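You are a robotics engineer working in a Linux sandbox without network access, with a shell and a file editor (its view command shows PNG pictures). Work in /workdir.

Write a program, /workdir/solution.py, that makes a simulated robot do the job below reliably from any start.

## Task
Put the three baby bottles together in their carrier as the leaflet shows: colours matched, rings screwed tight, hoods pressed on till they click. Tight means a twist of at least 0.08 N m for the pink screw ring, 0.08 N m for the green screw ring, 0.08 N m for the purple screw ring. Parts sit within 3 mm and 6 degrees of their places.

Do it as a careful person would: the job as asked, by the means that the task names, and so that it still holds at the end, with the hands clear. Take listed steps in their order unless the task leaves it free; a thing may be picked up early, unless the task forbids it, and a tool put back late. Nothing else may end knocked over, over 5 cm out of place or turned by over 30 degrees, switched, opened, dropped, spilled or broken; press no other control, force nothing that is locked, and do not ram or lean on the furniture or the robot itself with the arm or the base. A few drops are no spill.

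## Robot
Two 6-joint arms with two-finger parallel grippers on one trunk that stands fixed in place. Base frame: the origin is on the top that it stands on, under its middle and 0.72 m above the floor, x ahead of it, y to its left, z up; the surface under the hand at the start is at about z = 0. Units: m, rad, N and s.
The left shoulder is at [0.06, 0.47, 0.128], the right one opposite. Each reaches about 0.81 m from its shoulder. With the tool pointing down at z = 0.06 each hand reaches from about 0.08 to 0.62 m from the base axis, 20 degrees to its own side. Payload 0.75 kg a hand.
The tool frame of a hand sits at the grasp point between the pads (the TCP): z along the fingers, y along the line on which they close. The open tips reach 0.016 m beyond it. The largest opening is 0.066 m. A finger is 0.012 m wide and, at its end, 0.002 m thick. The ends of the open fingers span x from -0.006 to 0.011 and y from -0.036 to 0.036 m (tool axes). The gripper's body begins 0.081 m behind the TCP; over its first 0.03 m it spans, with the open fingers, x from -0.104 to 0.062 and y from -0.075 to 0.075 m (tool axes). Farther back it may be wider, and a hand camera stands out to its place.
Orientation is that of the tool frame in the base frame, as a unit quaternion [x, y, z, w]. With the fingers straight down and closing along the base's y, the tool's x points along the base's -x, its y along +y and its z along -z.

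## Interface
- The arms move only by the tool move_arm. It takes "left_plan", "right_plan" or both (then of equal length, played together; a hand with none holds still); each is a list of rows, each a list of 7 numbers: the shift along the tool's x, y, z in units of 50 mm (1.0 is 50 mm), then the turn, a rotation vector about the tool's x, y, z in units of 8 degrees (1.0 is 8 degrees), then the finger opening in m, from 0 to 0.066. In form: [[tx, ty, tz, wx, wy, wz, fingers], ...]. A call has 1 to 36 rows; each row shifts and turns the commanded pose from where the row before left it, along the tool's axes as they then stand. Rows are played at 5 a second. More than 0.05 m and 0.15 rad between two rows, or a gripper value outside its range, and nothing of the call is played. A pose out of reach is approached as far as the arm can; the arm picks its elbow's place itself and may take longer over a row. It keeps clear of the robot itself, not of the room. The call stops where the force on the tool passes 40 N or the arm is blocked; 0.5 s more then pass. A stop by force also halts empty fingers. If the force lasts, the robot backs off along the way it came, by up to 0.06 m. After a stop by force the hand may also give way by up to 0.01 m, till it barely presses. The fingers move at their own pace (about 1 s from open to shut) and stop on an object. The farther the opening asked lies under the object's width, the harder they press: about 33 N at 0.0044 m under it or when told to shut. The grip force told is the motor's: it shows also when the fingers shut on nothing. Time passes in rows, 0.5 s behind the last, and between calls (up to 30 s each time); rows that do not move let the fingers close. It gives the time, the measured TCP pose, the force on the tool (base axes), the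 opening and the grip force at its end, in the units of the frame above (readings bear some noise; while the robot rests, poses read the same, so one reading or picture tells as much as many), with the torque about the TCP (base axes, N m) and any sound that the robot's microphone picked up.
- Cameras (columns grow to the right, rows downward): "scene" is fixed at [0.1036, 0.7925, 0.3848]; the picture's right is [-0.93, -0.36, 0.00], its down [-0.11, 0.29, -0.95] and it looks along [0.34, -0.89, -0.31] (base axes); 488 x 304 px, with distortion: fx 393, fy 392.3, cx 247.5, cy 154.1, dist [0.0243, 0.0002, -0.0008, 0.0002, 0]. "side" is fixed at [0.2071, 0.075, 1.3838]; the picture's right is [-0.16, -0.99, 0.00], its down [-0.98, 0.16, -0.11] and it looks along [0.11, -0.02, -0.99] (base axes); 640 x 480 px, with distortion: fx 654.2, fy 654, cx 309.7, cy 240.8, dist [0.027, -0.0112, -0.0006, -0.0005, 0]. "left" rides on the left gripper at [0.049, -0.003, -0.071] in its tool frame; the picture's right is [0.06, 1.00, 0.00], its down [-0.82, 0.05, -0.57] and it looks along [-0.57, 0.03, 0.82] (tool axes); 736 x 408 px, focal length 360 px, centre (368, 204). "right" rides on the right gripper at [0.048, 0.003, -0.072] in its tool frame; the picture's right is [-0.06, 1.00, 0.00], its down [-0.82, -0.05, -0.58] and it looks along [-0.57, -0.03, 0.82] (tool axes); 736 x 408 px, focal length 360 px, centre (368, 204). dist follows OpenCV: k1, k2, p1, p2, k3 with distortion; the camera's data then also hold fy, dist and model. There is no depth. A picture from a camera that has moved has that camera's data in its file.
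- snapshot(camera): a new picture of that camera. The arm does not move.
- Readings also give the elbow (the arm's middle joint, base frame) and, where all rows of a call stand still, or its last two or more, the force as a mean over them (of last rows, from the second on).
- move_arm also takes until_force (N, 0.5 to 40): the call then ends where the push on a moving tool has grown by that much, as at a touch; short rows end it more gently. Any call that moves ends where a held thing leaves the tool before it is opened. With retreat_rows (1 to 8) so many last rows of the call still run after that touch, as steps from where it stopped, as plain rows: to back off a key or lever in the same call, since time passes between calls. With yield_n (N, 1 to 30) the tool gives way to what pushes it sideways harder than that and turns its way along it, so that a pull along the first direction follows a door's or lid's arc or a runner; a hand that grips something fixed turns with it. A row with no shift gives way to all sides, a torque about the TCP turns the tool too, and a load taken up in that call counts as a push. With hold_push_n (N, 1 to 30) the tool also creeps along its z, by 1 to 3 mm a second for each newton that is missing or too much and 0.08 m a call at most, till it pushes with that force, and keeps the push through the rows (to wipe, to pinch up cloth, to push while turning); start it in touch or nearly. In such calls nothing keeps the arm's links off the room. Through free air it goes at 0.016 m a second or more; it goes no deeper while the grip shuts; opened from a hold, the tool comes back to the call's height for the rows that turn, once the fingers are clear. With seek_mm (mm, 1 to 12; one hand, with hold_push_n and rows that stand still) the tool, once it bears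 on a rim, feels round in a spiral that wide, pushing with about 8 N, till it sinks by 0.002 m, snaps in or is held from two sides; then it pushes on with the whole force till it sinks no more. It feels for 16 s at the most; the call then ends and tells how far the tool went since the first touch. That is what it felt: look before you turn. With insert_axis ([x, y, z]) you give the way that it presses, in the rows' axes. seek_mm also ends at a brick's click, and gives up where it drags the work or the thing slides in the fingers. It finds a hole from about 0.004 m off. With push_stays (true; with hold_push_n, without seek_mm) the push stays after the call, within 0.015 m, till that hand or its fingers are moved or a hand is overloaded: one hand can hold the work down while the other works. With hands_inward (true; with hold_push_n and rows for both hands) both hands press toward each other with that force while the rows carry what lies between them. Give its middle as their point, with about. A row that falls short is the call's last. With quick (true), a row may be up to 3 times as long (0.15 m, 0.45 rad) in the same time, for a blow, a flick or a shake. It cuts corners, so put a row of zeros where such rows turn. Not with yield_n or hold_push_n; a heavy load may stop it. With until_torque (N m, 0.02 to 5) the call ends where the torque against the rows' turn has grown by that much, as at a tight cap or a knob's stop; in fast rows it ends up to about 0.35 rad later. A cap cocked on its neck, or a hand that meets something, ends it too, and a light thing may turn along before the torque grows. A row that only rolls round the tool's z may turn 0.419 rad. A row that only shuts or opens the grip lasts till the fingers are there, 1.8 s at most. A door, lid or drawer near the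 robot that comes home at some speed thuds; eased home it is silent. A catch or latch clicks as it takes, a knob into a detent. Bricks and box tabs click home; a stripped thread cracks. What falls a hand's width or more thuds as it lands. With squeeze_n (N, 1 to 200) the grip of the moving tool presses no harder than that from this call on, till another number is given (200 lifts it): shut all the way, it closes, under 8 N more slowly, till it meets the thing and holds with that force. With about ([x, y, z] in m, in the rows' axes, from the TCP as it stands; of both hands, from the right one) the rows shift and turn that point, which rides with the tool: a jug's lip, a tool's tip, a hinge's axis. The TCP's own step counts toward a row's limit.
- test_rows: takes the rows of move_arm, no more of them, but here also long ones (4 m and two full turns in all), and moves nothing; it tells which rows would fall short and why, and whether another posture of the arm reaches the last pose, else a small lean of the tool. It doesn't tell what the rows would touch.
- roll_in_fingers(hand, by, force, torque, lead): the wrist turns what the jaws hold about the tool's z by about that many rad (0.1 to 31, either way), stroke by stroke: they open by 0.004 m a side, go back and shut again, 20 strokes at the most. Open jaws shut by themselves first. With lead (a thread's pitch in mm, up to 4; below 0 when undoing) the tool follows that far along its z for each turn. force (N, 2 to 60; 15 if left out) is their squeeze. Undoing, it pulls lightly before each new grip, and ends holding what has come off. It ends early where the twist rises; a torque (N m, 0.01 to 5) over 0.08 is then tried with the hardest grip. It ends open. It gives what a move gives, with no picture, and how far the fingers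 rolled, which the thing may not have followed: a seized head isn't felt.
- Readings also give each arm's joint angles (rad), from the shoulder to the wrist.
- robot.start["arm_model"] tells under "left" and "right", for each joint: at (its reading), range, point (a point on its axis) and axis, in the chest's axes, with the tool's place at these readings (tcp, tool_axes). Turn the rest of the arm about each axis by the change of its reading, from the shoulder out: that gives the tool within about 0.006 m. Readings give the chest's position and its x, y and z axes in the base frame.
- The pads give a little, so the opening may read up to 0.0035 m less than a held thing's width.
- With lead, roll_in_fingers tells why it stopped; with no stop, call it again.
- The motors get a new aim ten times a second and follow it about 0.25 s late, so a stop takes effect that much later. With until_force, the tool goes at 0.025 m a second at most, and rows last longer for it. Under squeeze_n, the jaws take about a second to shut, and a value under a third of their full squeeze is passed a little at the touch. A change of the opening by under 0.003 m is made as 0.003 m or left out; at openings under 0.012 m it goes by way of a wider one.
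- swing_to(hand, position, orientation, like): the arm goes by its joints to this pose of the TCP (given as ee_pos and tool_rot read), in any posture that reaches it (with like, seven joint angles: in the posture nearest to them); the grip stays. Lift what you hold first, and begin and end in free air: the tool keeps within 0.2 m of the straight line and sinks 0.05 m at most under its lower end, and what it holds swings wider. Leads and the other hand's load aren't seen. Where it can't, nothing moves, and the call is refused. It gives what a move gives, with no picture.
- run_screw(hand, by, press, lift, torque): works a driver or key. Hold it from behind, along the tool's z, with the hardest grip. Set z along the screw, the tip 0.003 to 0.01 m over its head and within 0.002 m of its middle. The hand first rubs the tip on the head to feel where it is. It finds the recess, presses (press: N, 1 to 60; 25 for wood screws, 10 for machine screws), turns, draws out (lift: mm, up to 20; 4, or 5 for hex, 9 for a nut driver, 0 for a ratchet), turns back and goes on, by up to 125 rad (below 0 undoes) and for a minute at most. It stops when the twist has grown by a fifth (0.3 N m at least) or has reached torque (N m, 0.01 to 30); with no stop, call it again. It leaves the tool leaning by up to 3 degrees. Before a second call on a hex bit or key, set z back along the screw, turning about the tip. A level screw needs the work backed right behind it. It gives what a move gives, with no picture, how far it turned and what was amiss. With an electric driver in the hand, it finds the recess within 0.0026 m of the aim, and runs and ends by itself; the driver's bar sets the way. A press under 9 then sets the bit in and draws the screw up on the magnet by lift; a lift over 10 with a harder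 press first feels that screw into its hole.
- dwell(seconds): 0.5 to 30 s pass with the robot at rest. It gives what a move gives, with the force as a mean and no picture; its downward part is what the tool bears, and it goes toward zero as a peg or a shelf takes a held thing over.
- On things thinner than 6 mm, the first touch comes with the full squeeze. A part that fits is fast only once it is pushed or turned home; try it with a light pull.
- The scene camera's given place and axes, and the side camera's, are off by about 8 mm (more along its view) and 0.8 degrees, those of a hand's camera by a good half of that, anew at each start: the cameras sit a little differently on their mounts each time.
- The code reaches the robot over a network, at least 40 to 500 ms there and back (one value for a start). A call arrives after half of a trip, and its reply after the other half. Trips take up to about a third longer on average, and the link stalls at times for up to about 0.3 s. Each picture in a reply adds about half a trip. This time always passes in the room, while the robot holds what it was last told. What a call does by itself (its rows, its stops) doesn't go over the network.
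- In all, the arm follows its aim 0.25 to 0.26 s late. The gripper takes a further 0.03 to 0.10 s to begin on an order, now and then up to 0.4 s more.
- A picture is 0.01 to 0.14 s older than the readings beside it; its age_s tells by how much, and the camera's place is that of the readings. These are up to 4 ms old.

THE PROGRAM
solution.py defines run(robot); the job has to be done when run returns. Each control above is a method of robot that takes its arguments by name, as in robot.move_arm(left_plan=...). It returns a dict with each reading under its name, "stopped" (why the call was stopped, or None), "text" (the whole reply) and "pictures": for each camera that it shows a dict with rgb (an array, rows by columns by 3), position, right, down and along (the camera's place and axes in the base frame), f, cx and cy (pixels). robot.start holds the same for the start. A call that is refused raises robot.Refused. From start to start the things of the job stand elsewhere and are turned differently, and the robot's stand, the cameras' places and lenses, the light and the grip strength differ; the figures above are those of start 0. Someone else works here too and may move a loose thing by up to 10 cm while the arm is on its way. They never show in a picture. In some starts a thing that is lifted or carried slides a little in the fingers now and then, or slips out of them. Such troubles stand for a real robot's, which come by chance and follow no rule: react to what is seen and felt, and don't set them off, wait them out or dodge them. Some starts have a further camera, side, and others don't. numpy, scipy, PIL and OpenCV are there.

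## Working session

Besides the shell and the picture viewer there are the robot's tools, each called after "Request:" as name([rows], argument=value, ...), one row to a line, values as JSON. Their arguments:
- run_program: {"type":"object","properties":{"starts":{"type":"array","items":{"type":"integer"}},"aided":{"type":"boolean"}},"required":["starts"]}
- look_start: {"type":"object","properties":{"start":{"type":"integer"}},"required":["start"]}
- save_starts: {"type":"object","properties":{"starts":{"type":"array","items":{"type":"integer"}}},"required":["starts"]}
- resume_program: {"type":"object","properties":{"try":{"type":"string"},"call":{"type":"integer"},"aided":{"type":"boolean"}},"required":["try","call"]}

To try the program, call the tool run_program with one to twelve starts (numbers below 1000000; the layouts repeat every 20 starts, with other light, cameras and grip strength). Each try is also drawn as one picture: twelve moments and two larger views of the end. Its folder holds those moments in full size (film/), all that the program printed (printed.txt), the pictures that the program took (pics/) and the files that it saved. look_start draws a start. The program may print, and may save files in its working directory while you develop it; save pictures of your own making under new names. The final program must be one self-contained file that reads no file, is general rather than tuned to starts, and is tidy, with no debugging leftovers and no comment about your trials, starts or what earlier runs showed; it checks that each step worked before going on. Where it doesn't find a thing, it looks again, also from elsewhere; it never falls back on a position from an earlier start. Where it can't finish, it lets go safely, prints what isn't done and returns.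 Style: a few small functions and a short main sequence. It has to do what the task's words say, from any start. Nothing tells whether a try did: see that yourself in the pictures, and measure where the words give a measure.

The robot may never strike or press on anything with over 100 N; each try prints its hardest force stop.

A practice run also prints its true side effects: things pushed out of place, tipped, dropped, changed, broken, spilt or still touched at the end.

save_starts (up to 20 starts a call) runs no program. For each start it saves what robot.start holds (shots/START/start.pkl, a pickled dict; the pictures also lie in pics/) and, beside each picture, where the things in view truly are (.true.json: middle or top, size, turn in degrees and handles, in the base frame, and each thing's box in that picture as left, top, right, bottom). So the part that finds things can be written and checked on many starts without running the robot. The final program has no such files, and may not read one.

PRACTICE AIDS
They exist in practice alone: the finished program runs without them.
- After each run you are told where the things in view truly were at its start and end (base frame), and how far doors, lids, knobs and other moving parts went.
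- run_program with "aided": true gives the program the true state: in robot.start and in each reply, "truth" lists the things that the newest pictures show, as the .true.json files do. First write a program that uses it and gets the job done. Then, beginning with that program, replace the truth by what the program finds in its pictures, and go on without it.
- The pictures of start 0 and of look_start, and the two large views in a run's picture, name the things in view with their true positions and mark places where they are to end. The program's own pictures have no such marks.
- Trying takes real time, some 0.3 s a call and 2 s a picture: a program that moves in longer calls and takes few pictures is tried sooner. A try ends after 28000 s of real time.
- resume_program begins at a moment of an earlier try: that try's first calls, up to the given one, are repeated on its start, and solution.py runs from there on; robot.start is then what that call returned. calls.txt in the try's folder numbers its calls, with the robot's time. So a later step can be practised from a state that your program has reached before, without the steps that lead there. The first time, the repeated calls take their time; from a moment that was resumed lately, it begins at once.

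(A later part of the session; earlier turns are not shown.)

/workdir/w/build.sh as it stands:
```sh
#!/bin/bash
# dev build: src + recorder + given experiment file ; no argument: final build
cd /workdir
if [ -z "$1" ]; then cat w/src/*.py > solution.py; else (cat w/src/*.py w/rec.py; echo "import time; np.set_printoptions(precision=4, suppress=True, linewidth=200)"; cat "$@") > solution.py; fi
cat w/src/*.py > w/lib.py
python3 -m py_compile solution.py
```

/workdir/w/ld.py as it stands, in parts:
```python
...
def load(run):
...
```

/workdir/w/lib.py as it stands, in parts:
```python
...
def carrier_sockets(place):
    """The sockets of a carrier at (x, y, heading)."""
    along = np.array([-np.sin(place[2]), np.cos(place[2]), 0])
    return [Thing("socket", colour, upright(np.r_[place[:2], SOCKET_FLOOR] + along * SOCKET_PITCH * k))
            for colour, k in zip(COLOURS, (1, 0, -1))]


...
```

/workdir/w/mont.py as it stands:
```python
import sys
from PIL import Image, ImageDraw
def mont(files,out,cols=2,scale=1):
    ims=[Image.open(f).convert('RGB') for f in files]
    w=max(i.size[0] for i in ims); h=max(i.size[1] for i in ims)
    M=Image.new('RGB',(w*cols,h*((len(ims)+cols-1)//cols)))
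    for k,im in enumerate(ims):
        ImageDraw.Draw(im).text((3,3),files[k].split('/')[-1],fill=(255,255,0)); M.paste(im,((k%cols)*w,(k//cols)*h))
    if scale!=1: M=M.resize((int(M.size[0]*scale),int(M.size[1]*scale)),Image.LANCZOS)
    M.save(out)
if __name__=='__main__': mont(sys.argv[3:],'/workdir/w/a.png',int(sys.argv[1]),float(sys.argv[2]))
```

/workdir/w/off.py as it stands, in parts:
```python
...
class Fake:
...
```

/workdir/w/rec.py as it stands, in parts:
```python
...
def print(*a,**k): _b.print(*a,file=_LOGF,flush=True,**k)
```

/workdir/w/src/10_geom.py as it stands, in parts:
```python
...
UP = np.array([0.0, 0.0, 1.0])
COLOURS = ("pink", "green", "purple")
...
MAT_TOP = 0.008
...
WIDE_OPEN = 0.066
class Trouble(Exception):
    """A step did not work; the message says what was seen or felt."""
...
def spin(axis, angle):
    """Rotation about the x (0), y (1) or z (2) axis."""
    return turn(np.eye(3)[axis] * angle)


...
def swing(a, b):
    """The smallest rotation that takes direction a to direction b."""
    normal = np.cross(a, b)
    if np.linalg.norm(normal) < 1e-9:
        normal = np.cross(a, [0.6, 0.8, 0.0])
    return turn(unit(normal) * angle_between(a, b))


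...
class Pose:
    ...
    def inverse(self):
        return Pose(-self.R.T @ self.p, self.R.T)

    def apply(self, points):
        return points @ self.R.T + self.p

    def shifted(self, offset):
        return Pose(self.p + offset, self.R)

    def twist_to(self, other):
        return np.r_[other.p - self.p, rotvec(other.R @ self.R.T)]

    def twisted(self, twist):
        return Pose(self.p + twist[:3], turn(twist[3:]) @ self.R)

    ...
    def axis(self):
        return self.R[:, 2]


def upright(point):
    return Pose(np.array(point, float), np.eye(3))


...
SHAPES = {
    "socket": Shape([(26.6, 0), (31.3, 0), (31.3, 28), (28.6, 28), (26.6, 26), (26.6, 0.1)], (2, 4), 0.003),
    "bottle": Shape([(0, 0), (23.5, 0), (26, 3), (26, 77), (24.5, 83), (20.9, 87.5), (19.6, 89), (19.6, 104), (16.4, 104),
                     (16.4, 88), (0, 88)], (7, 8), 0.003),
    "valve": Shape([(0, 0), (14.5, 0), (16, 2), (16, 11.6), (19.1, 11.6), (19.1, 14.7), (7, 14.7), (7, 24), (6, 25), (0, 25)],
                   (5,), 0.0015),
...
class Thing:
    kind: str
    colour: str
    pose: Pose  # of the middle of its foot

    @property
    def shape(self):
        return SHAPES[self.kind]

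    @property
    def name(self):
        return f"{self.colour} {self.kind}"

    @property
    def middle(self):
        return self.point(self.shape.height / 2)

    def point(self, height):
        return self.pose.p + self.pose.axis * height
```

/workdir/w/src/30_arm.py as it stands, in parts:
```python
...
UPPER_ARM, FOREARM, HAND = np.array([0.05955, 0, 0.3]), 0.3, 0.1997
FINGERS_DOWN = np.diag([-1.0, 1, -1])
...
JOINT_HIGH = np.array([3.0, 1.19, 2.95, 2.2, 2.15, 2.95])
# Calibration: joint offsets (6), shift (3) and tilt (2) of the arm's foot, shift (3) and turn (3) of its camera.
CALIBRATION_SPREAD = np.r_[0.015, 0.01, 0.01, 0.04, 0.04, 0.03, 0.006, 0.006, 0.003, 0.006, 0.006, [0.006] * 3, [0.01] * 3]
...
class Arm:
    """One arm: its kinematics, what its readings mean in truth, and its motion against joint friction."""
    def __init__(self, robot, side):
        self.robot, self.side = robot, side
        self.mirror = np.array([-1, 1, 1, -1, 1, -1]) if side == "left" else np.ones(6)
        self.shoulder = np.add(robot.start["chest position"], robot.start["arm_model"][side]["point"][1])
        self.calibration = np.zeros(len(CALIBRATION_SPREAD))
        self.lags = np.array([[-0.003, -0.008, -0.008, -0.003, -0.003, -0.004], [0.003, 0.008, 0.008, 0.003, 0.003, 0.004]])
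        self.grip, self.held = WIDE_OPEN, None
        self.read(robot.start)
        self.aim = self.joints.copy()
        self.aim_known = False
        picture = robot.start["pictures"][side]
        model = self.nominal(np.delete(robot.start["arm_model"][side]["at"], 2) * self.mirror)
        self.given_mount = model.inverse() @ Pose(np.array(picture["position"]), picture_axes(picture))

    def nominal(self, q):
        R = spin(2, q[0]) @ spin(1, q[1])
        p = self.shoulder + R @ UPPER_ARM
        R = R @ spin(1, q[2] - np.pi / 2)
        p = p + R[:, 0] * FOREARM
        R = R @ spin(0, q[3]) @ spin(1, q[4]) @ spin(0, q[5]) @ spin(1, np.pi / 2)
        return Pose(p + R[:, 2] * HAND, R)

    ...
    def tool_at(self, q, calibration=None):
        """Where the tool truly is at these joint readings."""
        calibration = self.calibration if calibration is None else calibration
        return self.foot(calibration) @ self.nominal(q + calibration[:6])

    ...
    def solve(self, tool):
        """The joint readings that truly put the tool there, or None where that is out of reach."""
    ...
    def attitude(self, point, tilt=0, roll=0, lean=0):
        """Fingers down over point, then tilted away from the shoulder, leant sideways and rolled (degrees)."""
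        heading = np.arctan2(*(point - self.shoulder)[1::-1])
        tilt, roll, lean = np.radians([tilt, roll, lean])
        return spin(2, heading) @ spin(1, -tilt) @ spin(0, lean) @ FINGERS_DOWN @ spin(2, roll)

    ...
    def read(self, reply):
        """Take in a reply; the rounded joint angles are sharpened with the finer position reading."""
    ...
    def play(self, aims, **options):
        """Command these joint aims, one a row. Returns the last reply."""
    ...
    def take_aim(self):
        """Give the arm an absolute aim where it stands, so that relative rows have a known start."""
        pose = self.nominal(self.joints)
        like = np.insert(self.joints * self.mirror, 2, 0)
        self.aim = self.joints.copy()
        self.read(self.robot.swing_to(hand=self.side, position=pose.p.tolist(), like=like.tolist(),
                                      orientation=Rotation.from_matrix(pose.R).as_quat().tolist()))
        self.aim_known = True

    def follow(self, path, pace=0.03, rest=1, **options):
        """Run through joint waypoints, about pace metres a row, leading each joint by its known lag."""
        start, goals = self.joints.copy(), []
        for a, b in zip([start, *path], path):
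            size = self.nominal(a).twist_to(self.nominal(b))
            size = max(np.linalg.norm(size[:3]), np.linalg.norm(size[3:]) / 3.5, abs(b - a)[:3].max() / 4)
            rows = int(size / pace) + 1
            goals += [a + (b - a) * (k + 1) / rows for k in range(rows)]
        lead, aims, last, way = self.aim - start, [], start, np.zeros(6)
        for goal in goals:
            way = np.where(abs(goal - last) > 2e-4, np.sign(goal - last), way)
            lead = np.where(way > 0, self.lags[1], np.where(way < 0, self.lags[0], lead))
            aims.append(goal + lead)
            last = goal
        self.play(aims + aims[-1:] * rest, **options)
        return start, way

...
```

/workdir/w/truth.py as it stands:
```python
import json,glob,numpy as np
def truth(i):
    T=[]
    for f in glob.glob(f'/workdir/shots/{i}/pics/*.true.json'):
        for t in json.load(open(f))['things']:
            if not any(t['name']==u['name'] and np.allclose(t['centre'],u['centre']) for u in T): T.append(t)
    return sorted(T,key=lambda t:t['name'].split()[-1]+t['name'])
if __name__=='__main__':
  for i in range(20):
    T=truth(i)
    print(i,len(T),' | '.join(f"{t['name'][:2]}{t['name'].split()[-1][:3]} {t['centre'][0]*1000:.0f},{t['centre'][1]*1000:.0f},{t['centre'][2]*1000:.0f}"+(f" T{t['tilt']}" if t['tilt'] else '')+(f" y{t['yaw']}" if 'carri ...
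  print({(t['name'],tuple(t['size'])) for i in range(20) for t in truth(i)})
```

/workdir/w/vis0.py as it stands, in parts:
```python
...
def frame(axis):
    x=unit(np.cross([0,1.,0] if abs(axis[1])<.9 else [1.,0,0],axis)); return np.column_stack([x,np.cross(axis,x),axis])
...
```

View /workdir/w/a.png

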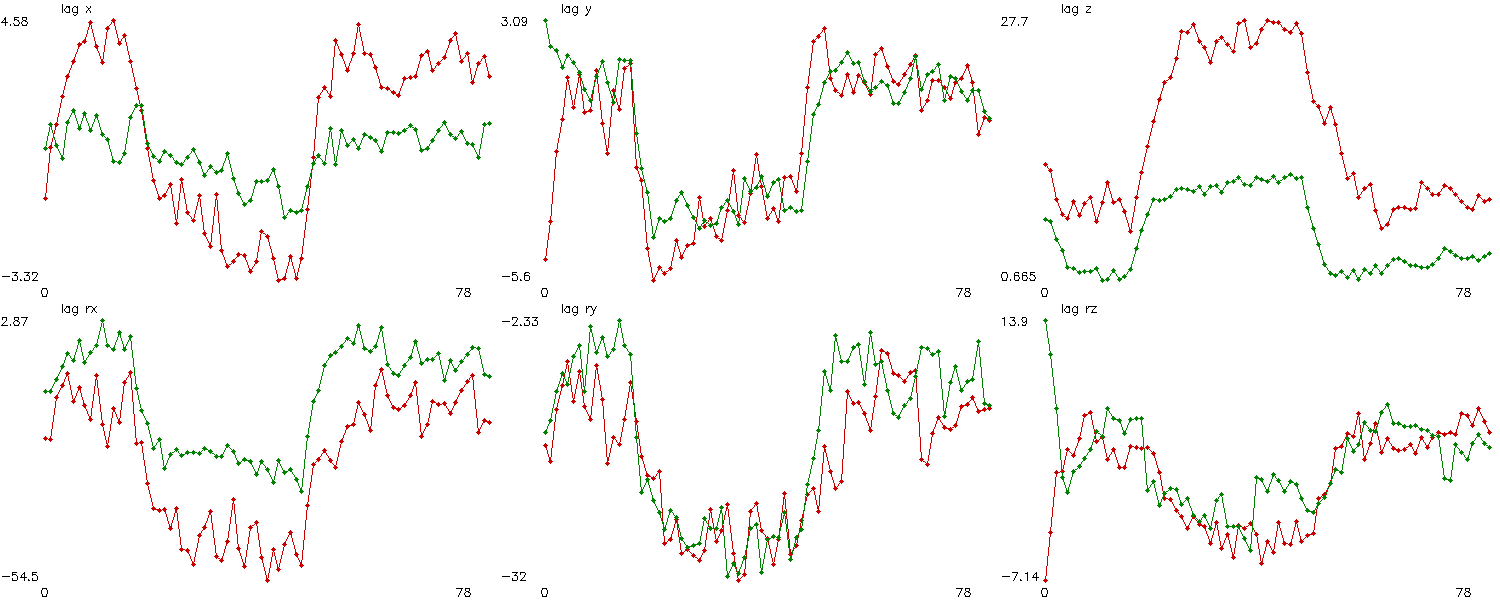

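```bash
cd /workdir; python3 w/mont.py 2 1.2 start0/pics/000_scene.png start0/pics/000_side.png shots/11/pics/000_scene.png shots/9/pics/000_scene.png
```

```text
(no output)
```

View /workdir/w/a.png

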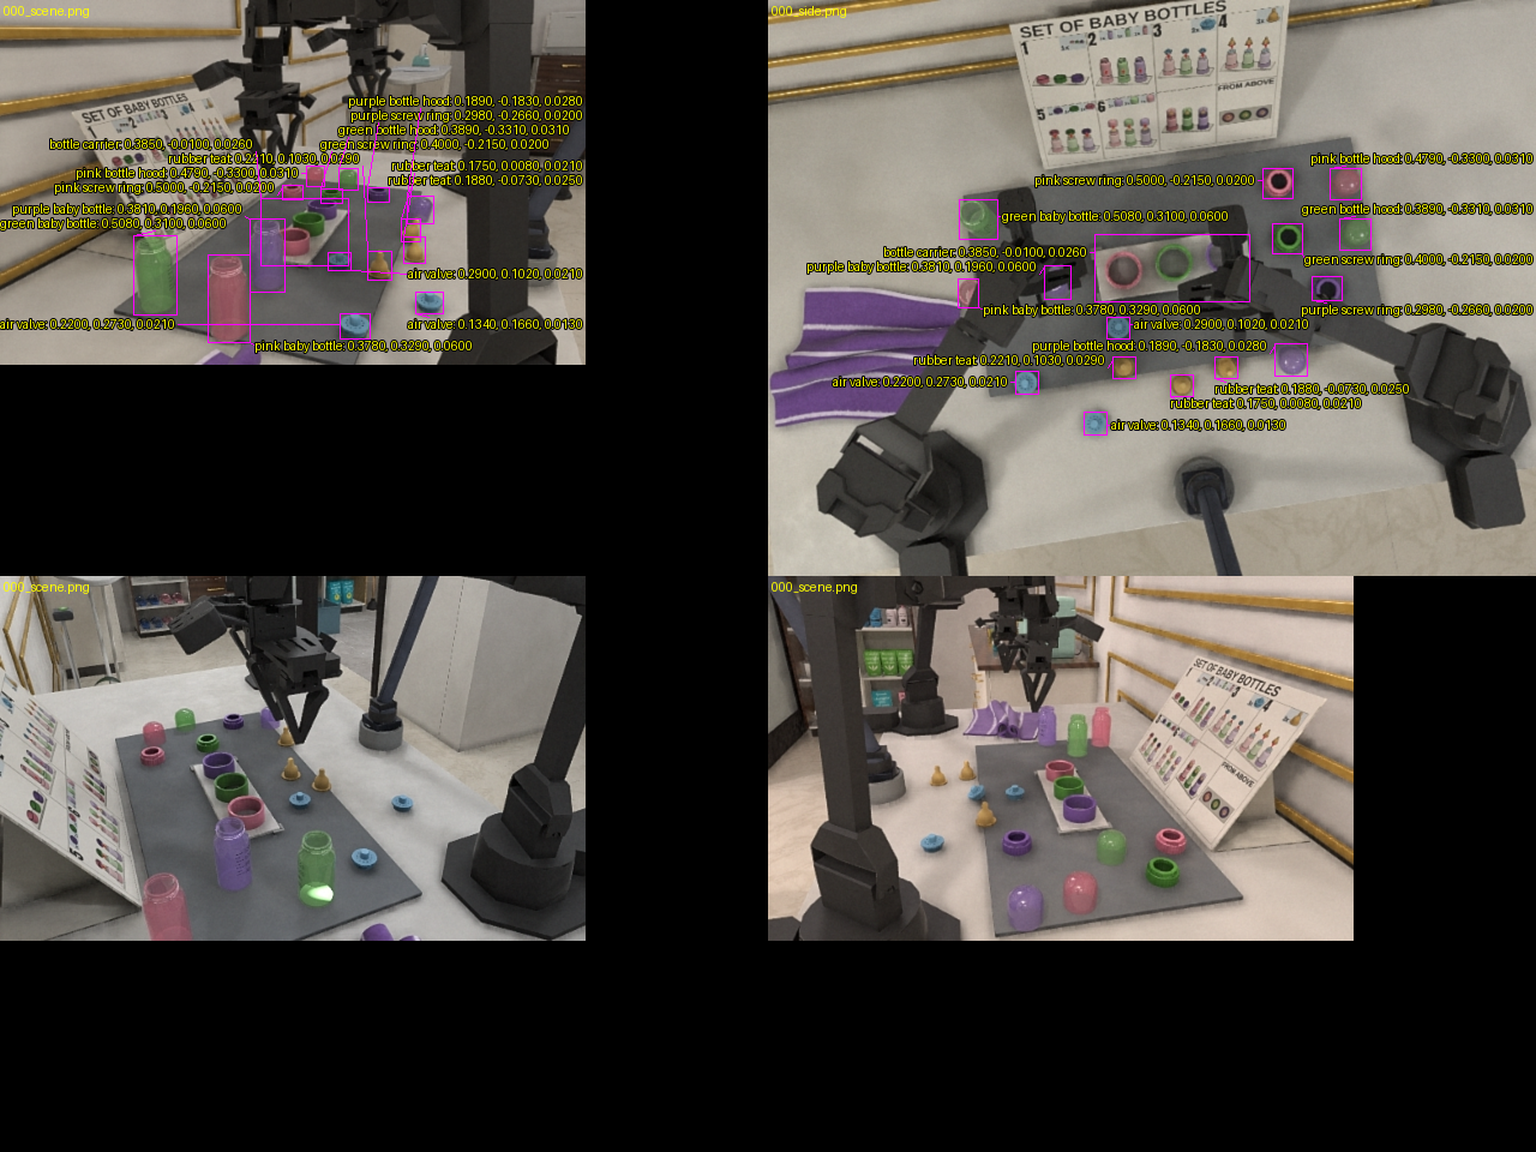

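```bash
cd /workdir/w; python3 - <<'E'
import re
s=open('src/30_arm.py').read()
a=s.index("    def follow(self"); 
s=s[:a]+'''    def lag_scale(self, q):
        """The shoulder's sag and friction grow with the arm's reach."""
        pose = self.nominal(q)
        return np.r_[1, 0.2 + 1.6 * np.linalg.norm((pose.p - HAND * pose.axis / 2 - self.shoulder)[:2]), 1, 1, 1, 1]

    def follow(self, path, pace=0.03, **options):
        """Run through joint waypoints, about pace metres a row, leading each joint by its known lag."""
        if not self.aim_known:
            self.take_aim()
        goals = []
        for a, b in zip([self.joints, *path], path):
            size = self.nominal(a).twist_to(self.nominal(b))
            size = max(np.linalg.norm(size[:3]), np.linalg.norm(size[3:]) / 3.5, abs(b - a)[:3].max() / 4)
            rows = int(size / pace) + 1
            goals += [a + (b - a) * (k + 1) / rows for k in range(rows)]
        lead, aims, turned, way = (self.aim - self.joints) / self.lag_scale(self.joints), [], self.joints, np.zeros(6)
        for goal in goals:
            moved = abs(goal - turned) > 0.0015
            way, turned = np.where(moved, np.sign(goal - turned), way), np.where(moved, goal, turned)
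            lead = np.where(way > 0, self.lags[1], np.where(way < 0, self.lags[0], lead))
            aims.append(goal + lead * self.lag_scale(goal))
        self.play(aims + aims[-1:], **options)
        return way

    def glide(self, path, pace=0.03):
        """Follow a path through free air, and learn the joints' lags from where it ends."""
        way = self.follow(path, pace)
        if self.reply["stopped"]:
            raise Trouble(f"the {self.side} arm was stopped: {self.reply['stopped']}")
        if self.aim_known and self.joints[2] > 0.55:
            surprise = np.clip((path[-1] - self.joints) / self.lag_scale(self.joints), -0.008, 0.008)
            self.lags += 0.3 * surprise * [way < 0, way > 0]

    def line(self, tool, step=0.012):
        """Joint waypoints of a straight move of the tool."""
        here = self.tool
        twist = here.twist_to(tool)
        count = int(max(np.linalg.norm(twist[:3]), np.linalg.norm(twist[3:]) / 5) / step) + 1
        path = [self.solve(here.twisted(twist * (k + 1) / count)) for k in range(count)]
        if path[-1] is None:
            raise Trouble(f"the {self.side} hand cannot reach {np.round(tool.p, 3)}")
        return [q for q in path if q is not None]

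    def trim(self, local, point, tolerance=0.0006, tries=6):
        """Bring a point that rides with the tool right over or under point, mostly with the light wrist joints."""
        for _ in range(tries):
            tool = self.tool
            error = (point - tool.apply(local))[:2]
            if np.linalg.norm(error) < tolerance:
                break
            jacobian = self.jacobian(self.joints)
            jacobian = (jacobian[:3] + np.cross(jacobian[3:].T, tool.R @ local).T)[:2, 3:5]
            self.play([self.aim + np.r_[0, 0, 0, np.linalg.lstsq(jacobian, 0.8 * error, rcond=0.2)[0], 0]])

    def push(self, force, rows=6):
        """Bear down with about this force, by leading the soft joints."""
        lead = self.jacobian(self.joints)[2] * -force / STIFFNESS
        start = self.aim
        self.play([start + lead * (k + 1) / rows for k in range(rows)] + [start + lead] * 2)

    def relax(self):
        """Stop pushing, and stay put."""
        rest = self.joints + self.lags.mean(0) * self.lag_scale(self.joints)
        if self.aim_known:
            self.play([self.aim + (rest - self.aim) * part for part in (1 / 3, 2 / 3, 1)])
        else:
            self.take_aim()

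    def set_grip(self, opening, squeeze=200):
        self.grip = opening
        self.play([self.aim] * 3, squeeze_n=squeeze)

'''
s=s.replace("np.array([[-0.003, -0.008, -0.008, -0.003, -0.003, -0.004], [0.003, 0.008, 0.008, 0.003, 0.003, 0.004]])","np.array([[-6.5, -33, -14, -2, -4, -3], [5, -8, -3, 1, 0, 3]]) / 1000")
s=s.replace("# Calibration: joint","STIFFNESS = np.array([43, 265, 227, 78, 37, 10.4])\n# Calibration: joint")
s=s.replace('''        self.read(self.robot.swing_to(hand=self.side, position=pose.p.tolist(), like=like.tolist(),''','''        self.read(self.robot.swing_to(hand=self.side, position=pose.p.tolist(), like=like.tolist(),''')
s=s.replace('''        pose = self.nominal(self.joints)
        like = np.insert(self.joints * self.mirror, 2, 0)
        self.aim = self.joints.copy()
''','''        self.aim = self.joints + self.lags.mean(0) * self.lag_scale(self.joints)
        pose, like = self.nominal(self.aim), np.insert(self.aim * self.mirror, 2, 0)
''')
open('src/30_arm.py','w').write(s)
E
cat > src/50_plan.py <<'E'

# ---------------------------------------------------------------- the bench and room to move

@dataclass
class Handling:
    """How one kind of part is gripped and where it ends."""
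    grip_height: float  # of the fingertips, over the part's foot
    squeeze: float
    seat: float  # of the part's foot, over the socket's floor
    mouth: float  # how far over its seat the part first meets a guiding edge
    push: float


HANDLING = {
    "bottle": Handling(0.066, 20, 0, 0.028, 8),
    "valve": Handling(0.0175, 20, 0.104 - 0.0116, 0.0116, 8),
    "teat": Handling(0.009, 6, 0.107, 0.011, 2),
    "ring": Handling(0.008, 15, 0.092, 0.018, 3),
    "hood": Handling(0.014, 15, 0.109, 0.008, 3),
}
FINGERTIP = np.array([0.0026, 0, 0.0157])
TILTS = (0, 6, 12, 18, 24, 30, -8, -16)
HEADINGS = np.radians(np.arange(0, 360, 15))


def hand_points(opening):
    """Sample points on the fingers, the gripper's body and its camera, in the tool frame."""
    fingers = [(x, side * (opening / 2 + y), FINGERTIP[2] - back)
               for back in np.arange(0, 0.1, 0.011) for x in np.linspace(-0.004 - 0.33 * back, 0.009 + 0.18 * back, 3)
               for y in (0.1 * back, 0.003 + 0.44 * back) for side in (1, -1)]
    body = itertools.product(np.linspace(-0.104, 0.062, 8), np.linspace(-0.075, 0.075, 7), (-0.081, -0.125))
    camera = itertools.product((0.035, 0.07), (-0.022, 0, 0.022), (-0.058,))
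    return np.array([*fingers, *body, *camera])


def hull_points(shape):
    angles = np.linspace(0, 2 * np.pi, 10, endpoint=False)
    return np.array([(shape.radius * np.cos(a), shape.radius * np.sin(a), h) for a in angles for h in np.linspace(0, shape.height, 3)])


def cylinder_gap(points, radius, height):
    side, top = np.hypot(points[..., 0], points[..., 1]) - radius, points[..., 2] - height
    return np.hypot(np.maximum(side, 0), np.maximum(top, 0)) + np.minimum(np.maximum(side, top), 0)


def grip_on(kind, tilt):
    """The tool's pose in a part's frame when it grips the part, tilted by so many degrees."""
    R = spin(1, -np.radians(tilt)) @ FINGERS_DOWN
    return Pose(UP * HANDLING[kind].grip_height - R @ FINGERTIP, R)


def headed(pose, heading):
    """The same place and axis, turned about that axis."""
    return Pose(pose.p, swing(UP, pose.axis) @ spin(2, heading))


def backed(tool, distance, aside=0.0):
    return tool.shifted(tool.R @ [aside, 0, -distance])


def stand_off(kind):
    """How far the open fingers draw back to be clear of a part."""
    return SHAPES[kind].height - HANDLING[kind].grip_height + 0.014


class Bench:
    """Both arms and all that is known about the things before them."""

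    def __init__(self, robot):
        self.robot = robot
        self.arms = [Arm(robot, side) for side in ("left", "right")]
        self.carrier = None
        self.stacks = {}
        self.loose = []
        self.floor = MAT_TOP + SHAPES["bottle"].height
        self.busy = None

    @property
    def things(self):
        return self.loose + [thing for stack in self.stacks.values() for thing in stack]

    def others(self, thing):
        return [other for other in self.things if other is not thing]

    def clearance(self, tools, local, ignore=()):
        """For each tool pose, the gap between these points and all things, the leaflet and the robot's feet."""
        points = np.array([tool.apply(local) for tool in tools])
        gaps = [cylinder_gap(points, 0.05, 1)]
        gaps += [cylinder_gap(points - arm.shoulder * [1, 1, 0], *size) for arm in self.arms for size in ((0.11, 0.03), (0.08, 0.18))]
        if self.carrier is not None:
            gaps.append((self.carrier[0] + 0.19 - points[..., 0]) * np.cos(0.5) + points[..., 2] * np.sin(0.5))
        near = np.array([tool.p for tool in tools])
        for thing in self.things:
            if thing not in ignore and np.linalg.norm(near - thing.middle, axis=1).min() < 0.28:
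                gaps.append(cylinder_gap(thing.pose.inverse().apply(points), thing.shape.radius, thing.shape.height))
        return np.min(gaps, axis=(0, 2))

    def headroom(self, arm, path):
        """For joint poses in free air, the gap between the hand with its load and everything else."""
        local = hand_points(arm.opening)
        if arm.held:
            local = np.vstack([local, arm.held.hold.apply(hull_points(arm.held.shape))])
        tools = [arm.tool_at(q) for q in path]
        return np.minimum(self.clearance(tools, local), [tool.apply(local)[:, 2].min() - self.floor for tool in tools])

    def route(self, arm, goal):
        """Joint waypoints to goal: straight if there is room, else with the shoulder raised as far as needed."""
        start, raised = arm.joints, np.array([0, -1, 0, 0, 0, 0])
        ends, end_gaps = np.array([arm.tool_at(q).p for q in (start, goal)]), self.headroom(arm, [start, goal])
        best = (-np.inf, None)
        for first, last in sorted(itertools.product((0, 0.06, 0.14, 0.25, 0.4, 0.6), repeat=2), key=sum):
            corners = [start, start + raised * first, goal + raised * last, goal]
            path = [a + (b - a) * t for a, b in zip(corners, corners[1:]) for t in np.linspace(0, 1, 2 + int(abs(b - a)[:5].max() / 0.04 + abs(b - a)[5] / 0.2))]
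            from_ends = np.linalg.norm(np.array([arm.tool_at(q).p for q in path])[:, None] - ends, axis=2)
            spare = (self.headroom(arm, path) - np.minimum((end_gaps + 0.25 * from_ends).min(1), 0.03)).min()
            if spare > best[0]:
                best = (spare, [q for q, lift in zip(corners[1:3], (first, last)) if lift for _ in range(2)] + [goal])
            if spare > -0.002:
                break
        if best[0] < -0.015:
            raise Trouble(f"the {arm.side} hand has no free way to {np.round(ends[1], 3)}")
        return best[1]

    def park(self, arm):
        point = arm.shoulder + [0.2, 0, 0.16]
        arm.glide(self.route(arm, arm.solve(Pose(point, arm.attitude(point)))), 0.04)

    def travel(self, arm, goal):
        """Move one arm through free air, with the other one out of its way."""
        if self.busy is not arm:
            self.park(self.arms[arm is self.arms[0]])
            self.busy = arm
        arm.glide(self.route(arm, goal), 0.03 if arm.held else 0.04)

    def grip_cost(self, arm, thing, tool, rise):
        """How awkward it is to grip or leave thing with this tool pose and carry it rise upward; inf if impossible."""
        tools = [tool, tool.shifted(UP * rise), backed(tool, stand_off(thing.kind))]
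        joints = [arm.solve(each) for each in tools]
        if any(q is None or q[2] < 0.42 or q[4] < 0.35 or abs(q[5]) > 2.7 for q in joints):
            return np.inf
        local = hand_points(WIDE_OPEN)
        gap, over_floor = self.clearance(tools, local, [thing, *self.stack_under(thing)]).min(), tool.apply(local)[:, 2].min()
        if gap < 0.004 or over_floor < 0.003:
            return np.inf
        stretch = max(0.7 - min(q[2] for q in joints), 0)
        return 100 * max(0.02 - gap, 0) + 100 * max(0.01 - over_floor, 0) + 3 * stretch + 0.15 * abs(joints[0][5]) + 0.3 * abs(joints[0][3])

    def stack_under(self, thing):
        return [part for stack in self.stacks.values() for part in stack
                if np.linalg.norm((stack[0].pose.p - thing.pose.p)[:2]) < 0.02]

    def best_heading(self, arm, thing, hold, rise):
        """The cheapest turn of thing about its axis when the tool holds it like this: (cost, tool pose)."""
        tools = [headed(thing.pose, heading) @ hold for heading in HEADINGS]
        return min(((self.grip_cost(arm, thing, tool, rise), tool) for tool in tools), key=lambda option: option[0])

    def rise_over(self, thing):
        """How far over its place thing is carried, to pass over what it is put onto."""
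        tops = [part.point(part.shape.height)[2] for part in self.stack_under(thing) if part is not thing]
        return max([thing.pose.p[2] + 0.015, *tops]) + 0.012 - thing.pose.p[2]

    def best_carry(self, thing, place, arms):
        """The cheapest way for one arm to take thing to place: (cost, arm, tilt)."""
        goal, options = replace(thing, pose=place), [(np.inf, None, 0)]
        for arm, tilt in itertools.product(arms, TILTS):
            cost = (tilt / 18) ** 2
            for end in (goal, thing):
                if cost < min(option[0] for option in options):
                    cost += self.best_heading(arm, end, grip_on(thing.kind, tilt), self.rise_over(end))[0]
            options.append((cost, arm, tilt))
        return min(options, key=lambda option: option[0])

    def free_places(self, thing):
        """Places on the mat before the carrier with room for thing, roomiest first."""
        places = [np.array([self.carrier[0] - ahead, y, MAT_TOP]) for ahead in (0.09, 0.115, 0.14) for y in np.arange(-0.12, 0.121, 0.02)]
        room = [min(np.linalg.norm((place - other.middle)[:2]) - other.shape.radius for other in self.others(thing)) for place in places]
        order = np.argsort([abs(place[1]) * 0.3 - min(gap, 0.09) for place, gap in zip(places, room)])
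        return [upright(places[k]) for k in order if room[k] > thing.shape.radius + 0.012]

    def next_carry(self, thing, place):
        """Arm, tilt and place of the next carry: straight to place, or to where the other arm can take over."""
        cost, arm, tilt = self.best_carry(thing, place, self.arms)
        best = (cost, arm, tilt, place)
        if cost > RELAY_COST:
            home, taker = thing.pose, min(self.arms, key=lambda arm: np.linalg.norm(arm.shoulder - place.p))
            for relay in self.free_places(thing)[:6]:
                cost, arm, tilt = self.best_carry(thing, relay, self.arms)
                thing.pose = relay
                cost += RELAY_COST + self.best_carry(thing, place, [taker])[0]
                thing.pose = home
                best = min(best, (cost, arm, tilt, relay), key=lambda option: option[0])
        if best[0] == np.inf:
            raise Trouble(f"no hand can take the {thing.name} to its place")
        return best

    def seat(self, kind, colour):
        return upright(self.stacks[colour][0].pose.p + UP * HANDLING[kind].seat)


RELAY_COST = 2.5
E
sed -i 's/    pose: Pose  # of the middle of its foot/    pose: Pose  # of the middle of its foot\n    hold: Pose = None  # the same in the tool frame, while a hand holds it/' src/10_geom.py
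./build.sh; cat > t_plan.py <<'E'
from off import *
import pickle,json
def bench_of(i):
    st=pickle.load(open(f'/workdir/shots/{i}/start.pkl','rb')); b=Bench(Fake(st)); T=truth(i)
    c=[t for t in T if 'carrier' in t['name']][0]['centre']; b.carrier=np.array([c[0],c[1],0]); b.stacks={s.colour:[s] for s in carrier_sockets(b.carrier)}; b.floor=MAT_TOP
    for t in T:
        k=t['name'].split()[-1]
        if k in HANDLING:
            R=spin(1,-np.radians(t['tilt'])); th=Thing(k,{'valve':'blue','teat':'amber'}.get(k,t['name'].split()[0]),Pose(np.array(t['centre'])-R[:,2]*SHAPES[k].height/2,R)); b.loose.append(th)
    return b
if __name__=='__main__':
  for i in map(int,sys.argv[1:]):
    b=bench_of(i); out=[]; t0=time.time()
    for kind in HANDLING:
        for colour in (COLOURS[::-1] if kind in('bottle',) else ('green','pink','purple') if kind in ('valve','teat') else COLOURS):
            place=b.seat(kind,colour); C=[t for t in b.loose if t.kind==kind and t.colour in (colour,'blue','amber')]
            if not C: out.append('?'); continue
            th=min(C,key=lambda t:np.linalg.norm(t.pose.p-place.p)); s=''
            try:
              for n in range(3):
                cost,arm,tilt,p=b.next_carry(th,place); th.pose=p; s+=f'{arm.side[0]}{tilt}({cost:.1f})'
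                if p is place: break
            except Trouble: s+='FAIL'; th.pose=place
            b.loose.remove(th); b.stacks[colour].append(th); out.append(kind[0]+':'+s)
    print(i,' '.join(out),round(time.time()-t0))
E
python3 t_plan.py 0 1 2 3 4 5 6 7 8 9 & python3 t_plan.py 10 11 12 13 14 15 16 17 18 19; wait
```

```text
0 b:l0(2.5)r0(0.0) b:l12(0.5) b:l0(0.0) v:l12(0.7) v:l0(0.0) v:r18(1.2) t:r12(0.5) t:l0(0.1) t:r0(0.3) r:r0(2.6)l0(0.0) r:r-16(1.4) r:r0(0.0) h:r0(2.6)l0(0.0) h:r12(0.6) h:r0(0.1) 7
1 b:l24(2.5) b:l12(0.5) b:l0(0.0) v:r12(0.9) v:l0(0.1) v:l0(2.5)r0(0.0) t:r12(0.5) t:l0(0.1) t:r0(0.0) r:r0(2.6)l0(0.0) r:r-16(1.6) r:r0(0.4) h:r0(2.7)l0(0.0) h:r12(0.6) h:r0(0.0) 9
2 b:l6(2.7)r0(0.0) b:l12(0.5) b:l0(0.0) v:r6(0.5) v:l0(0.0) v:r12(0.5) t:r-8(1.1) t:l6(0.1) t:r0(0.3) r:r0(2.6)l0(0.0) r:r-16(1.5) r:r0(0.0) h:r6(2.7)l0(0.0) h:r12(0.6) h:r0(0.0) 7
3 b:l24(2.6) b:l12(0.5) b:l0(0.0) v:l12(0.8) v:l0(0.0) v:l0(3.0)r12(0.5) t:r-8(1.1) t:l6(0.1) t:r0(0.1) r:r0(2.7)l0(0.0) r:r-16(1.6) r:r0(0.2) h:r0(2.6)l0(0.0) h:r12(0.6) h:r0(0.0) 10
4 b:l24(2.6) b:l12(0.5) b:l0(0.0) v:r12(0.8) v:l0(0.0) v:r24(2.6) t:r-8(1.1) t:l-8(1.2) t:r0(0.4) r:r-8(3.6)l0(0.0) r:r12(0.9) r:r0(0.0) h:r-8(3.2)l0(0.0) h:r12(0.6) h:r0(0.0) 12
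5 b:l24(2.5) b:l12(0.5) b:l0(0.0) v:r12(0.7) v:l0(0.0) v:r0(0.1) t:r12(0.5) t:l24(2.6) t:r0(0.1) r:r0(2.7)l0(0.0) r:r12(1.2) r:r0(0.1) h:r0(2.6)l0(0.0) h:r12(0.6) h:r0(0.0) 11
6 b:l24(2.5) b:l12(0.5) b:l0(0.0) v:r-8(1.1) v:l0(0.3) v:l6(2.7)r0(0.1) t:r-8(1.3) t:l0(0.5) t:r-8(0.7) r:r6(2.8)l0(0.0) r:r12(0.9) r:r0(0.1) h:r0(2.6)l0(0.0) h:r12(0.6) h:r0(0.0) 11
7 b:l24(2.5) b:l12(0.5) b:l0(0.0) v:l12(0.6) v:l0(0.4) v:l12(3.0)r0(0.1) t:r12(0.5) t:l0(0.0) t:r18(1.0) r:r0(2.6)l0(0.0) r:r12(1.0) r:r0(0.2) h:r0(2.6)l0(0.0) h:r12(0.5) h:r0(0.0) 10
8 b:l0(2.6)r0(0.0) b:l12(0.5) b:l0(0.0) v:l12(0.5) v:l0(0.1) v:l30(3.2) t:r12(0.5) t:l0(0.1) t:r0(0.2) r:r0(2.6)l0(0.0) r:r12(1.6) r:r0(0.0) h:r6(2.7)l0(0.0) h:r12(0.6) h:r0(0.0) 11
9 b:l0(2.5)r0(0.0) b:l0(2.6)r0(0.0) b:l12(0.5) v:r-8(0.4) v:r6(0.8) v:r0(0.0) t:r0(0.0) t:r6(0.5) t:r-8(1.0) r:r6(0.8) r:r0(0.1) r:r6(0.1) h:r12(0.5) h:r0(0.0) h:r0(0.0) 4
10 b:l0(2.5)r0(0.0) b:l12(0.5) b:l0(0.0) v:r12(0.6) v:l0(0.0) v:l0(3.1)r0(0.3) t:r18(1.2) t:l0(0.4) t:r0(0.1) r:r0(3.0)l0(0.0) r:r12(0.9) r:r0(0.2) h:r6(2.7)l0(0.0) h:r12(0.6) h:r0(0.0) 12
11 b:l6(0.2) b:l0(0.0) b:l6(0.2) v:l-8(0.5) v:l0(0.0) v:l12(0.5) t:l0(0.1) t:l0(0.0) t:l12(0.5) r:r0(2.7)l0(0.0) r:r0(2.7)l0(0.0) r:r12(1.0) h:r0(2.5)l0(0.0) h:r0(2.6)l0(0.0) h:r12(1.0) 11
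12 b:l0(2.5)r0(0.0) b:l12(0.5) b:l0(0.0) v:r12(0.5) v:l0(0.5) v:l0(2.5)r0(0.0) t:r12(0.7) t:l0(0.0) t:l0(2.6)r0(0.0) r:r0(2.7)l0(0.0) r:r12(1.0) r:r0(0.0) h:r0(2.6)l0(0.0) h:r12(0.6) h:r0(0.2) 10
13 b:l0(2.5)r0(0.0) b:l12(0.5) b:l0(0.0) v:r12(0.5) v:l0(0.1) v:l0(2.6)r0(0.1) t:r12(0.5) t:l-8(0.8) t:r0(0.1) r:r0(2.7)l0(0.0) r:r12(0.9) r:r0(0.2) h:r0(2.6)l0(0.0) h:r12(0.6) h:r6(0.1) 11
14 b:l24(2.6) b:l12(0.5) b:l0(0.0) v:l12(0.6) v:l0(0.0) v:r0(0.4) t:r12(0.5) t:l0(0.4) t:l0(2.6)r0(0.0) r:r0(2.6)l0(0.0) r:r-16(1.6) r:r0(0.0) h:r0(2.9)l0(0.0) h:r12(0.6) h:r0(0.0) 10
15 b:l24(2.5) b:l12(0.5) b:l0(0.2) v:r12(0.8) v:l0(0.0) v:l0(2.6)r0(0.0) t:r12(0.5) t:l0(0.0) t:r-8(0.6) r:r0(2.6)l0(0.0) r:r12(1.1) r:r0(0.3) h:r0(2.6)l0(0.0) h:r12(0.6) h:r0(0.0) 9
16 b:l24(2.5) b:l12(0.5) b:l0(0.0) v:r6(0.6) v:l0(0.1) v:l0(2.8)r6(0.1) t:r-8(1.1) t:l0(0.0) t:r0(0.2) r:r0(2.8)l0(0.0) r:r-16(1.6) r:r0(0.3) h:r-8(3.3)l0(0.0) h:r12(0.5) h:r0(0.0) 11
17 b:l0(2.5)r0(0.0) b:l12(0.5) b:l0(0.0) v:l12(0.5) v:l0(0.0) v:l6(3.1)r0(0.1) t:l18(1.1) t:l0(0.4) t:r6(0.3) r:r0(2.7)l0(0.0) r:r12(1.1) r:r0(0.3) h:r6(2.7)l0(0.0) h:r12(0.6) h:r0(0.0) 10
18 b:l24(2.5) b:l12(0.6) b:l0(0.0) v:l12(0.5) v:l0(0.0) v:l30(3.3) t:r12(0.6) t:l0(0.3) t:r0(0.0) r:r0(2.9)l0(0.0) r:r-16(1.5) r:r0(0.1) h:r0(2.6)l0(0.0) h:r12(0.6) h:r0(0.0) 10
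19 b:l0(2.5)r0(0.0) b:l12(0.5) b:l0(0.0) v:l12(0.5) v:l0(0.0) v:l0(2.6)r0(0.1) t:r12(0.5) t:l0(0.3) t:r0(0.4) r:r0(2.8)l0(0.0) r:r12(1.0) r:r0(0.4) h:r0(2.6)l0(0.0) h:r12(0.6) h:r0(0.0) 10
```

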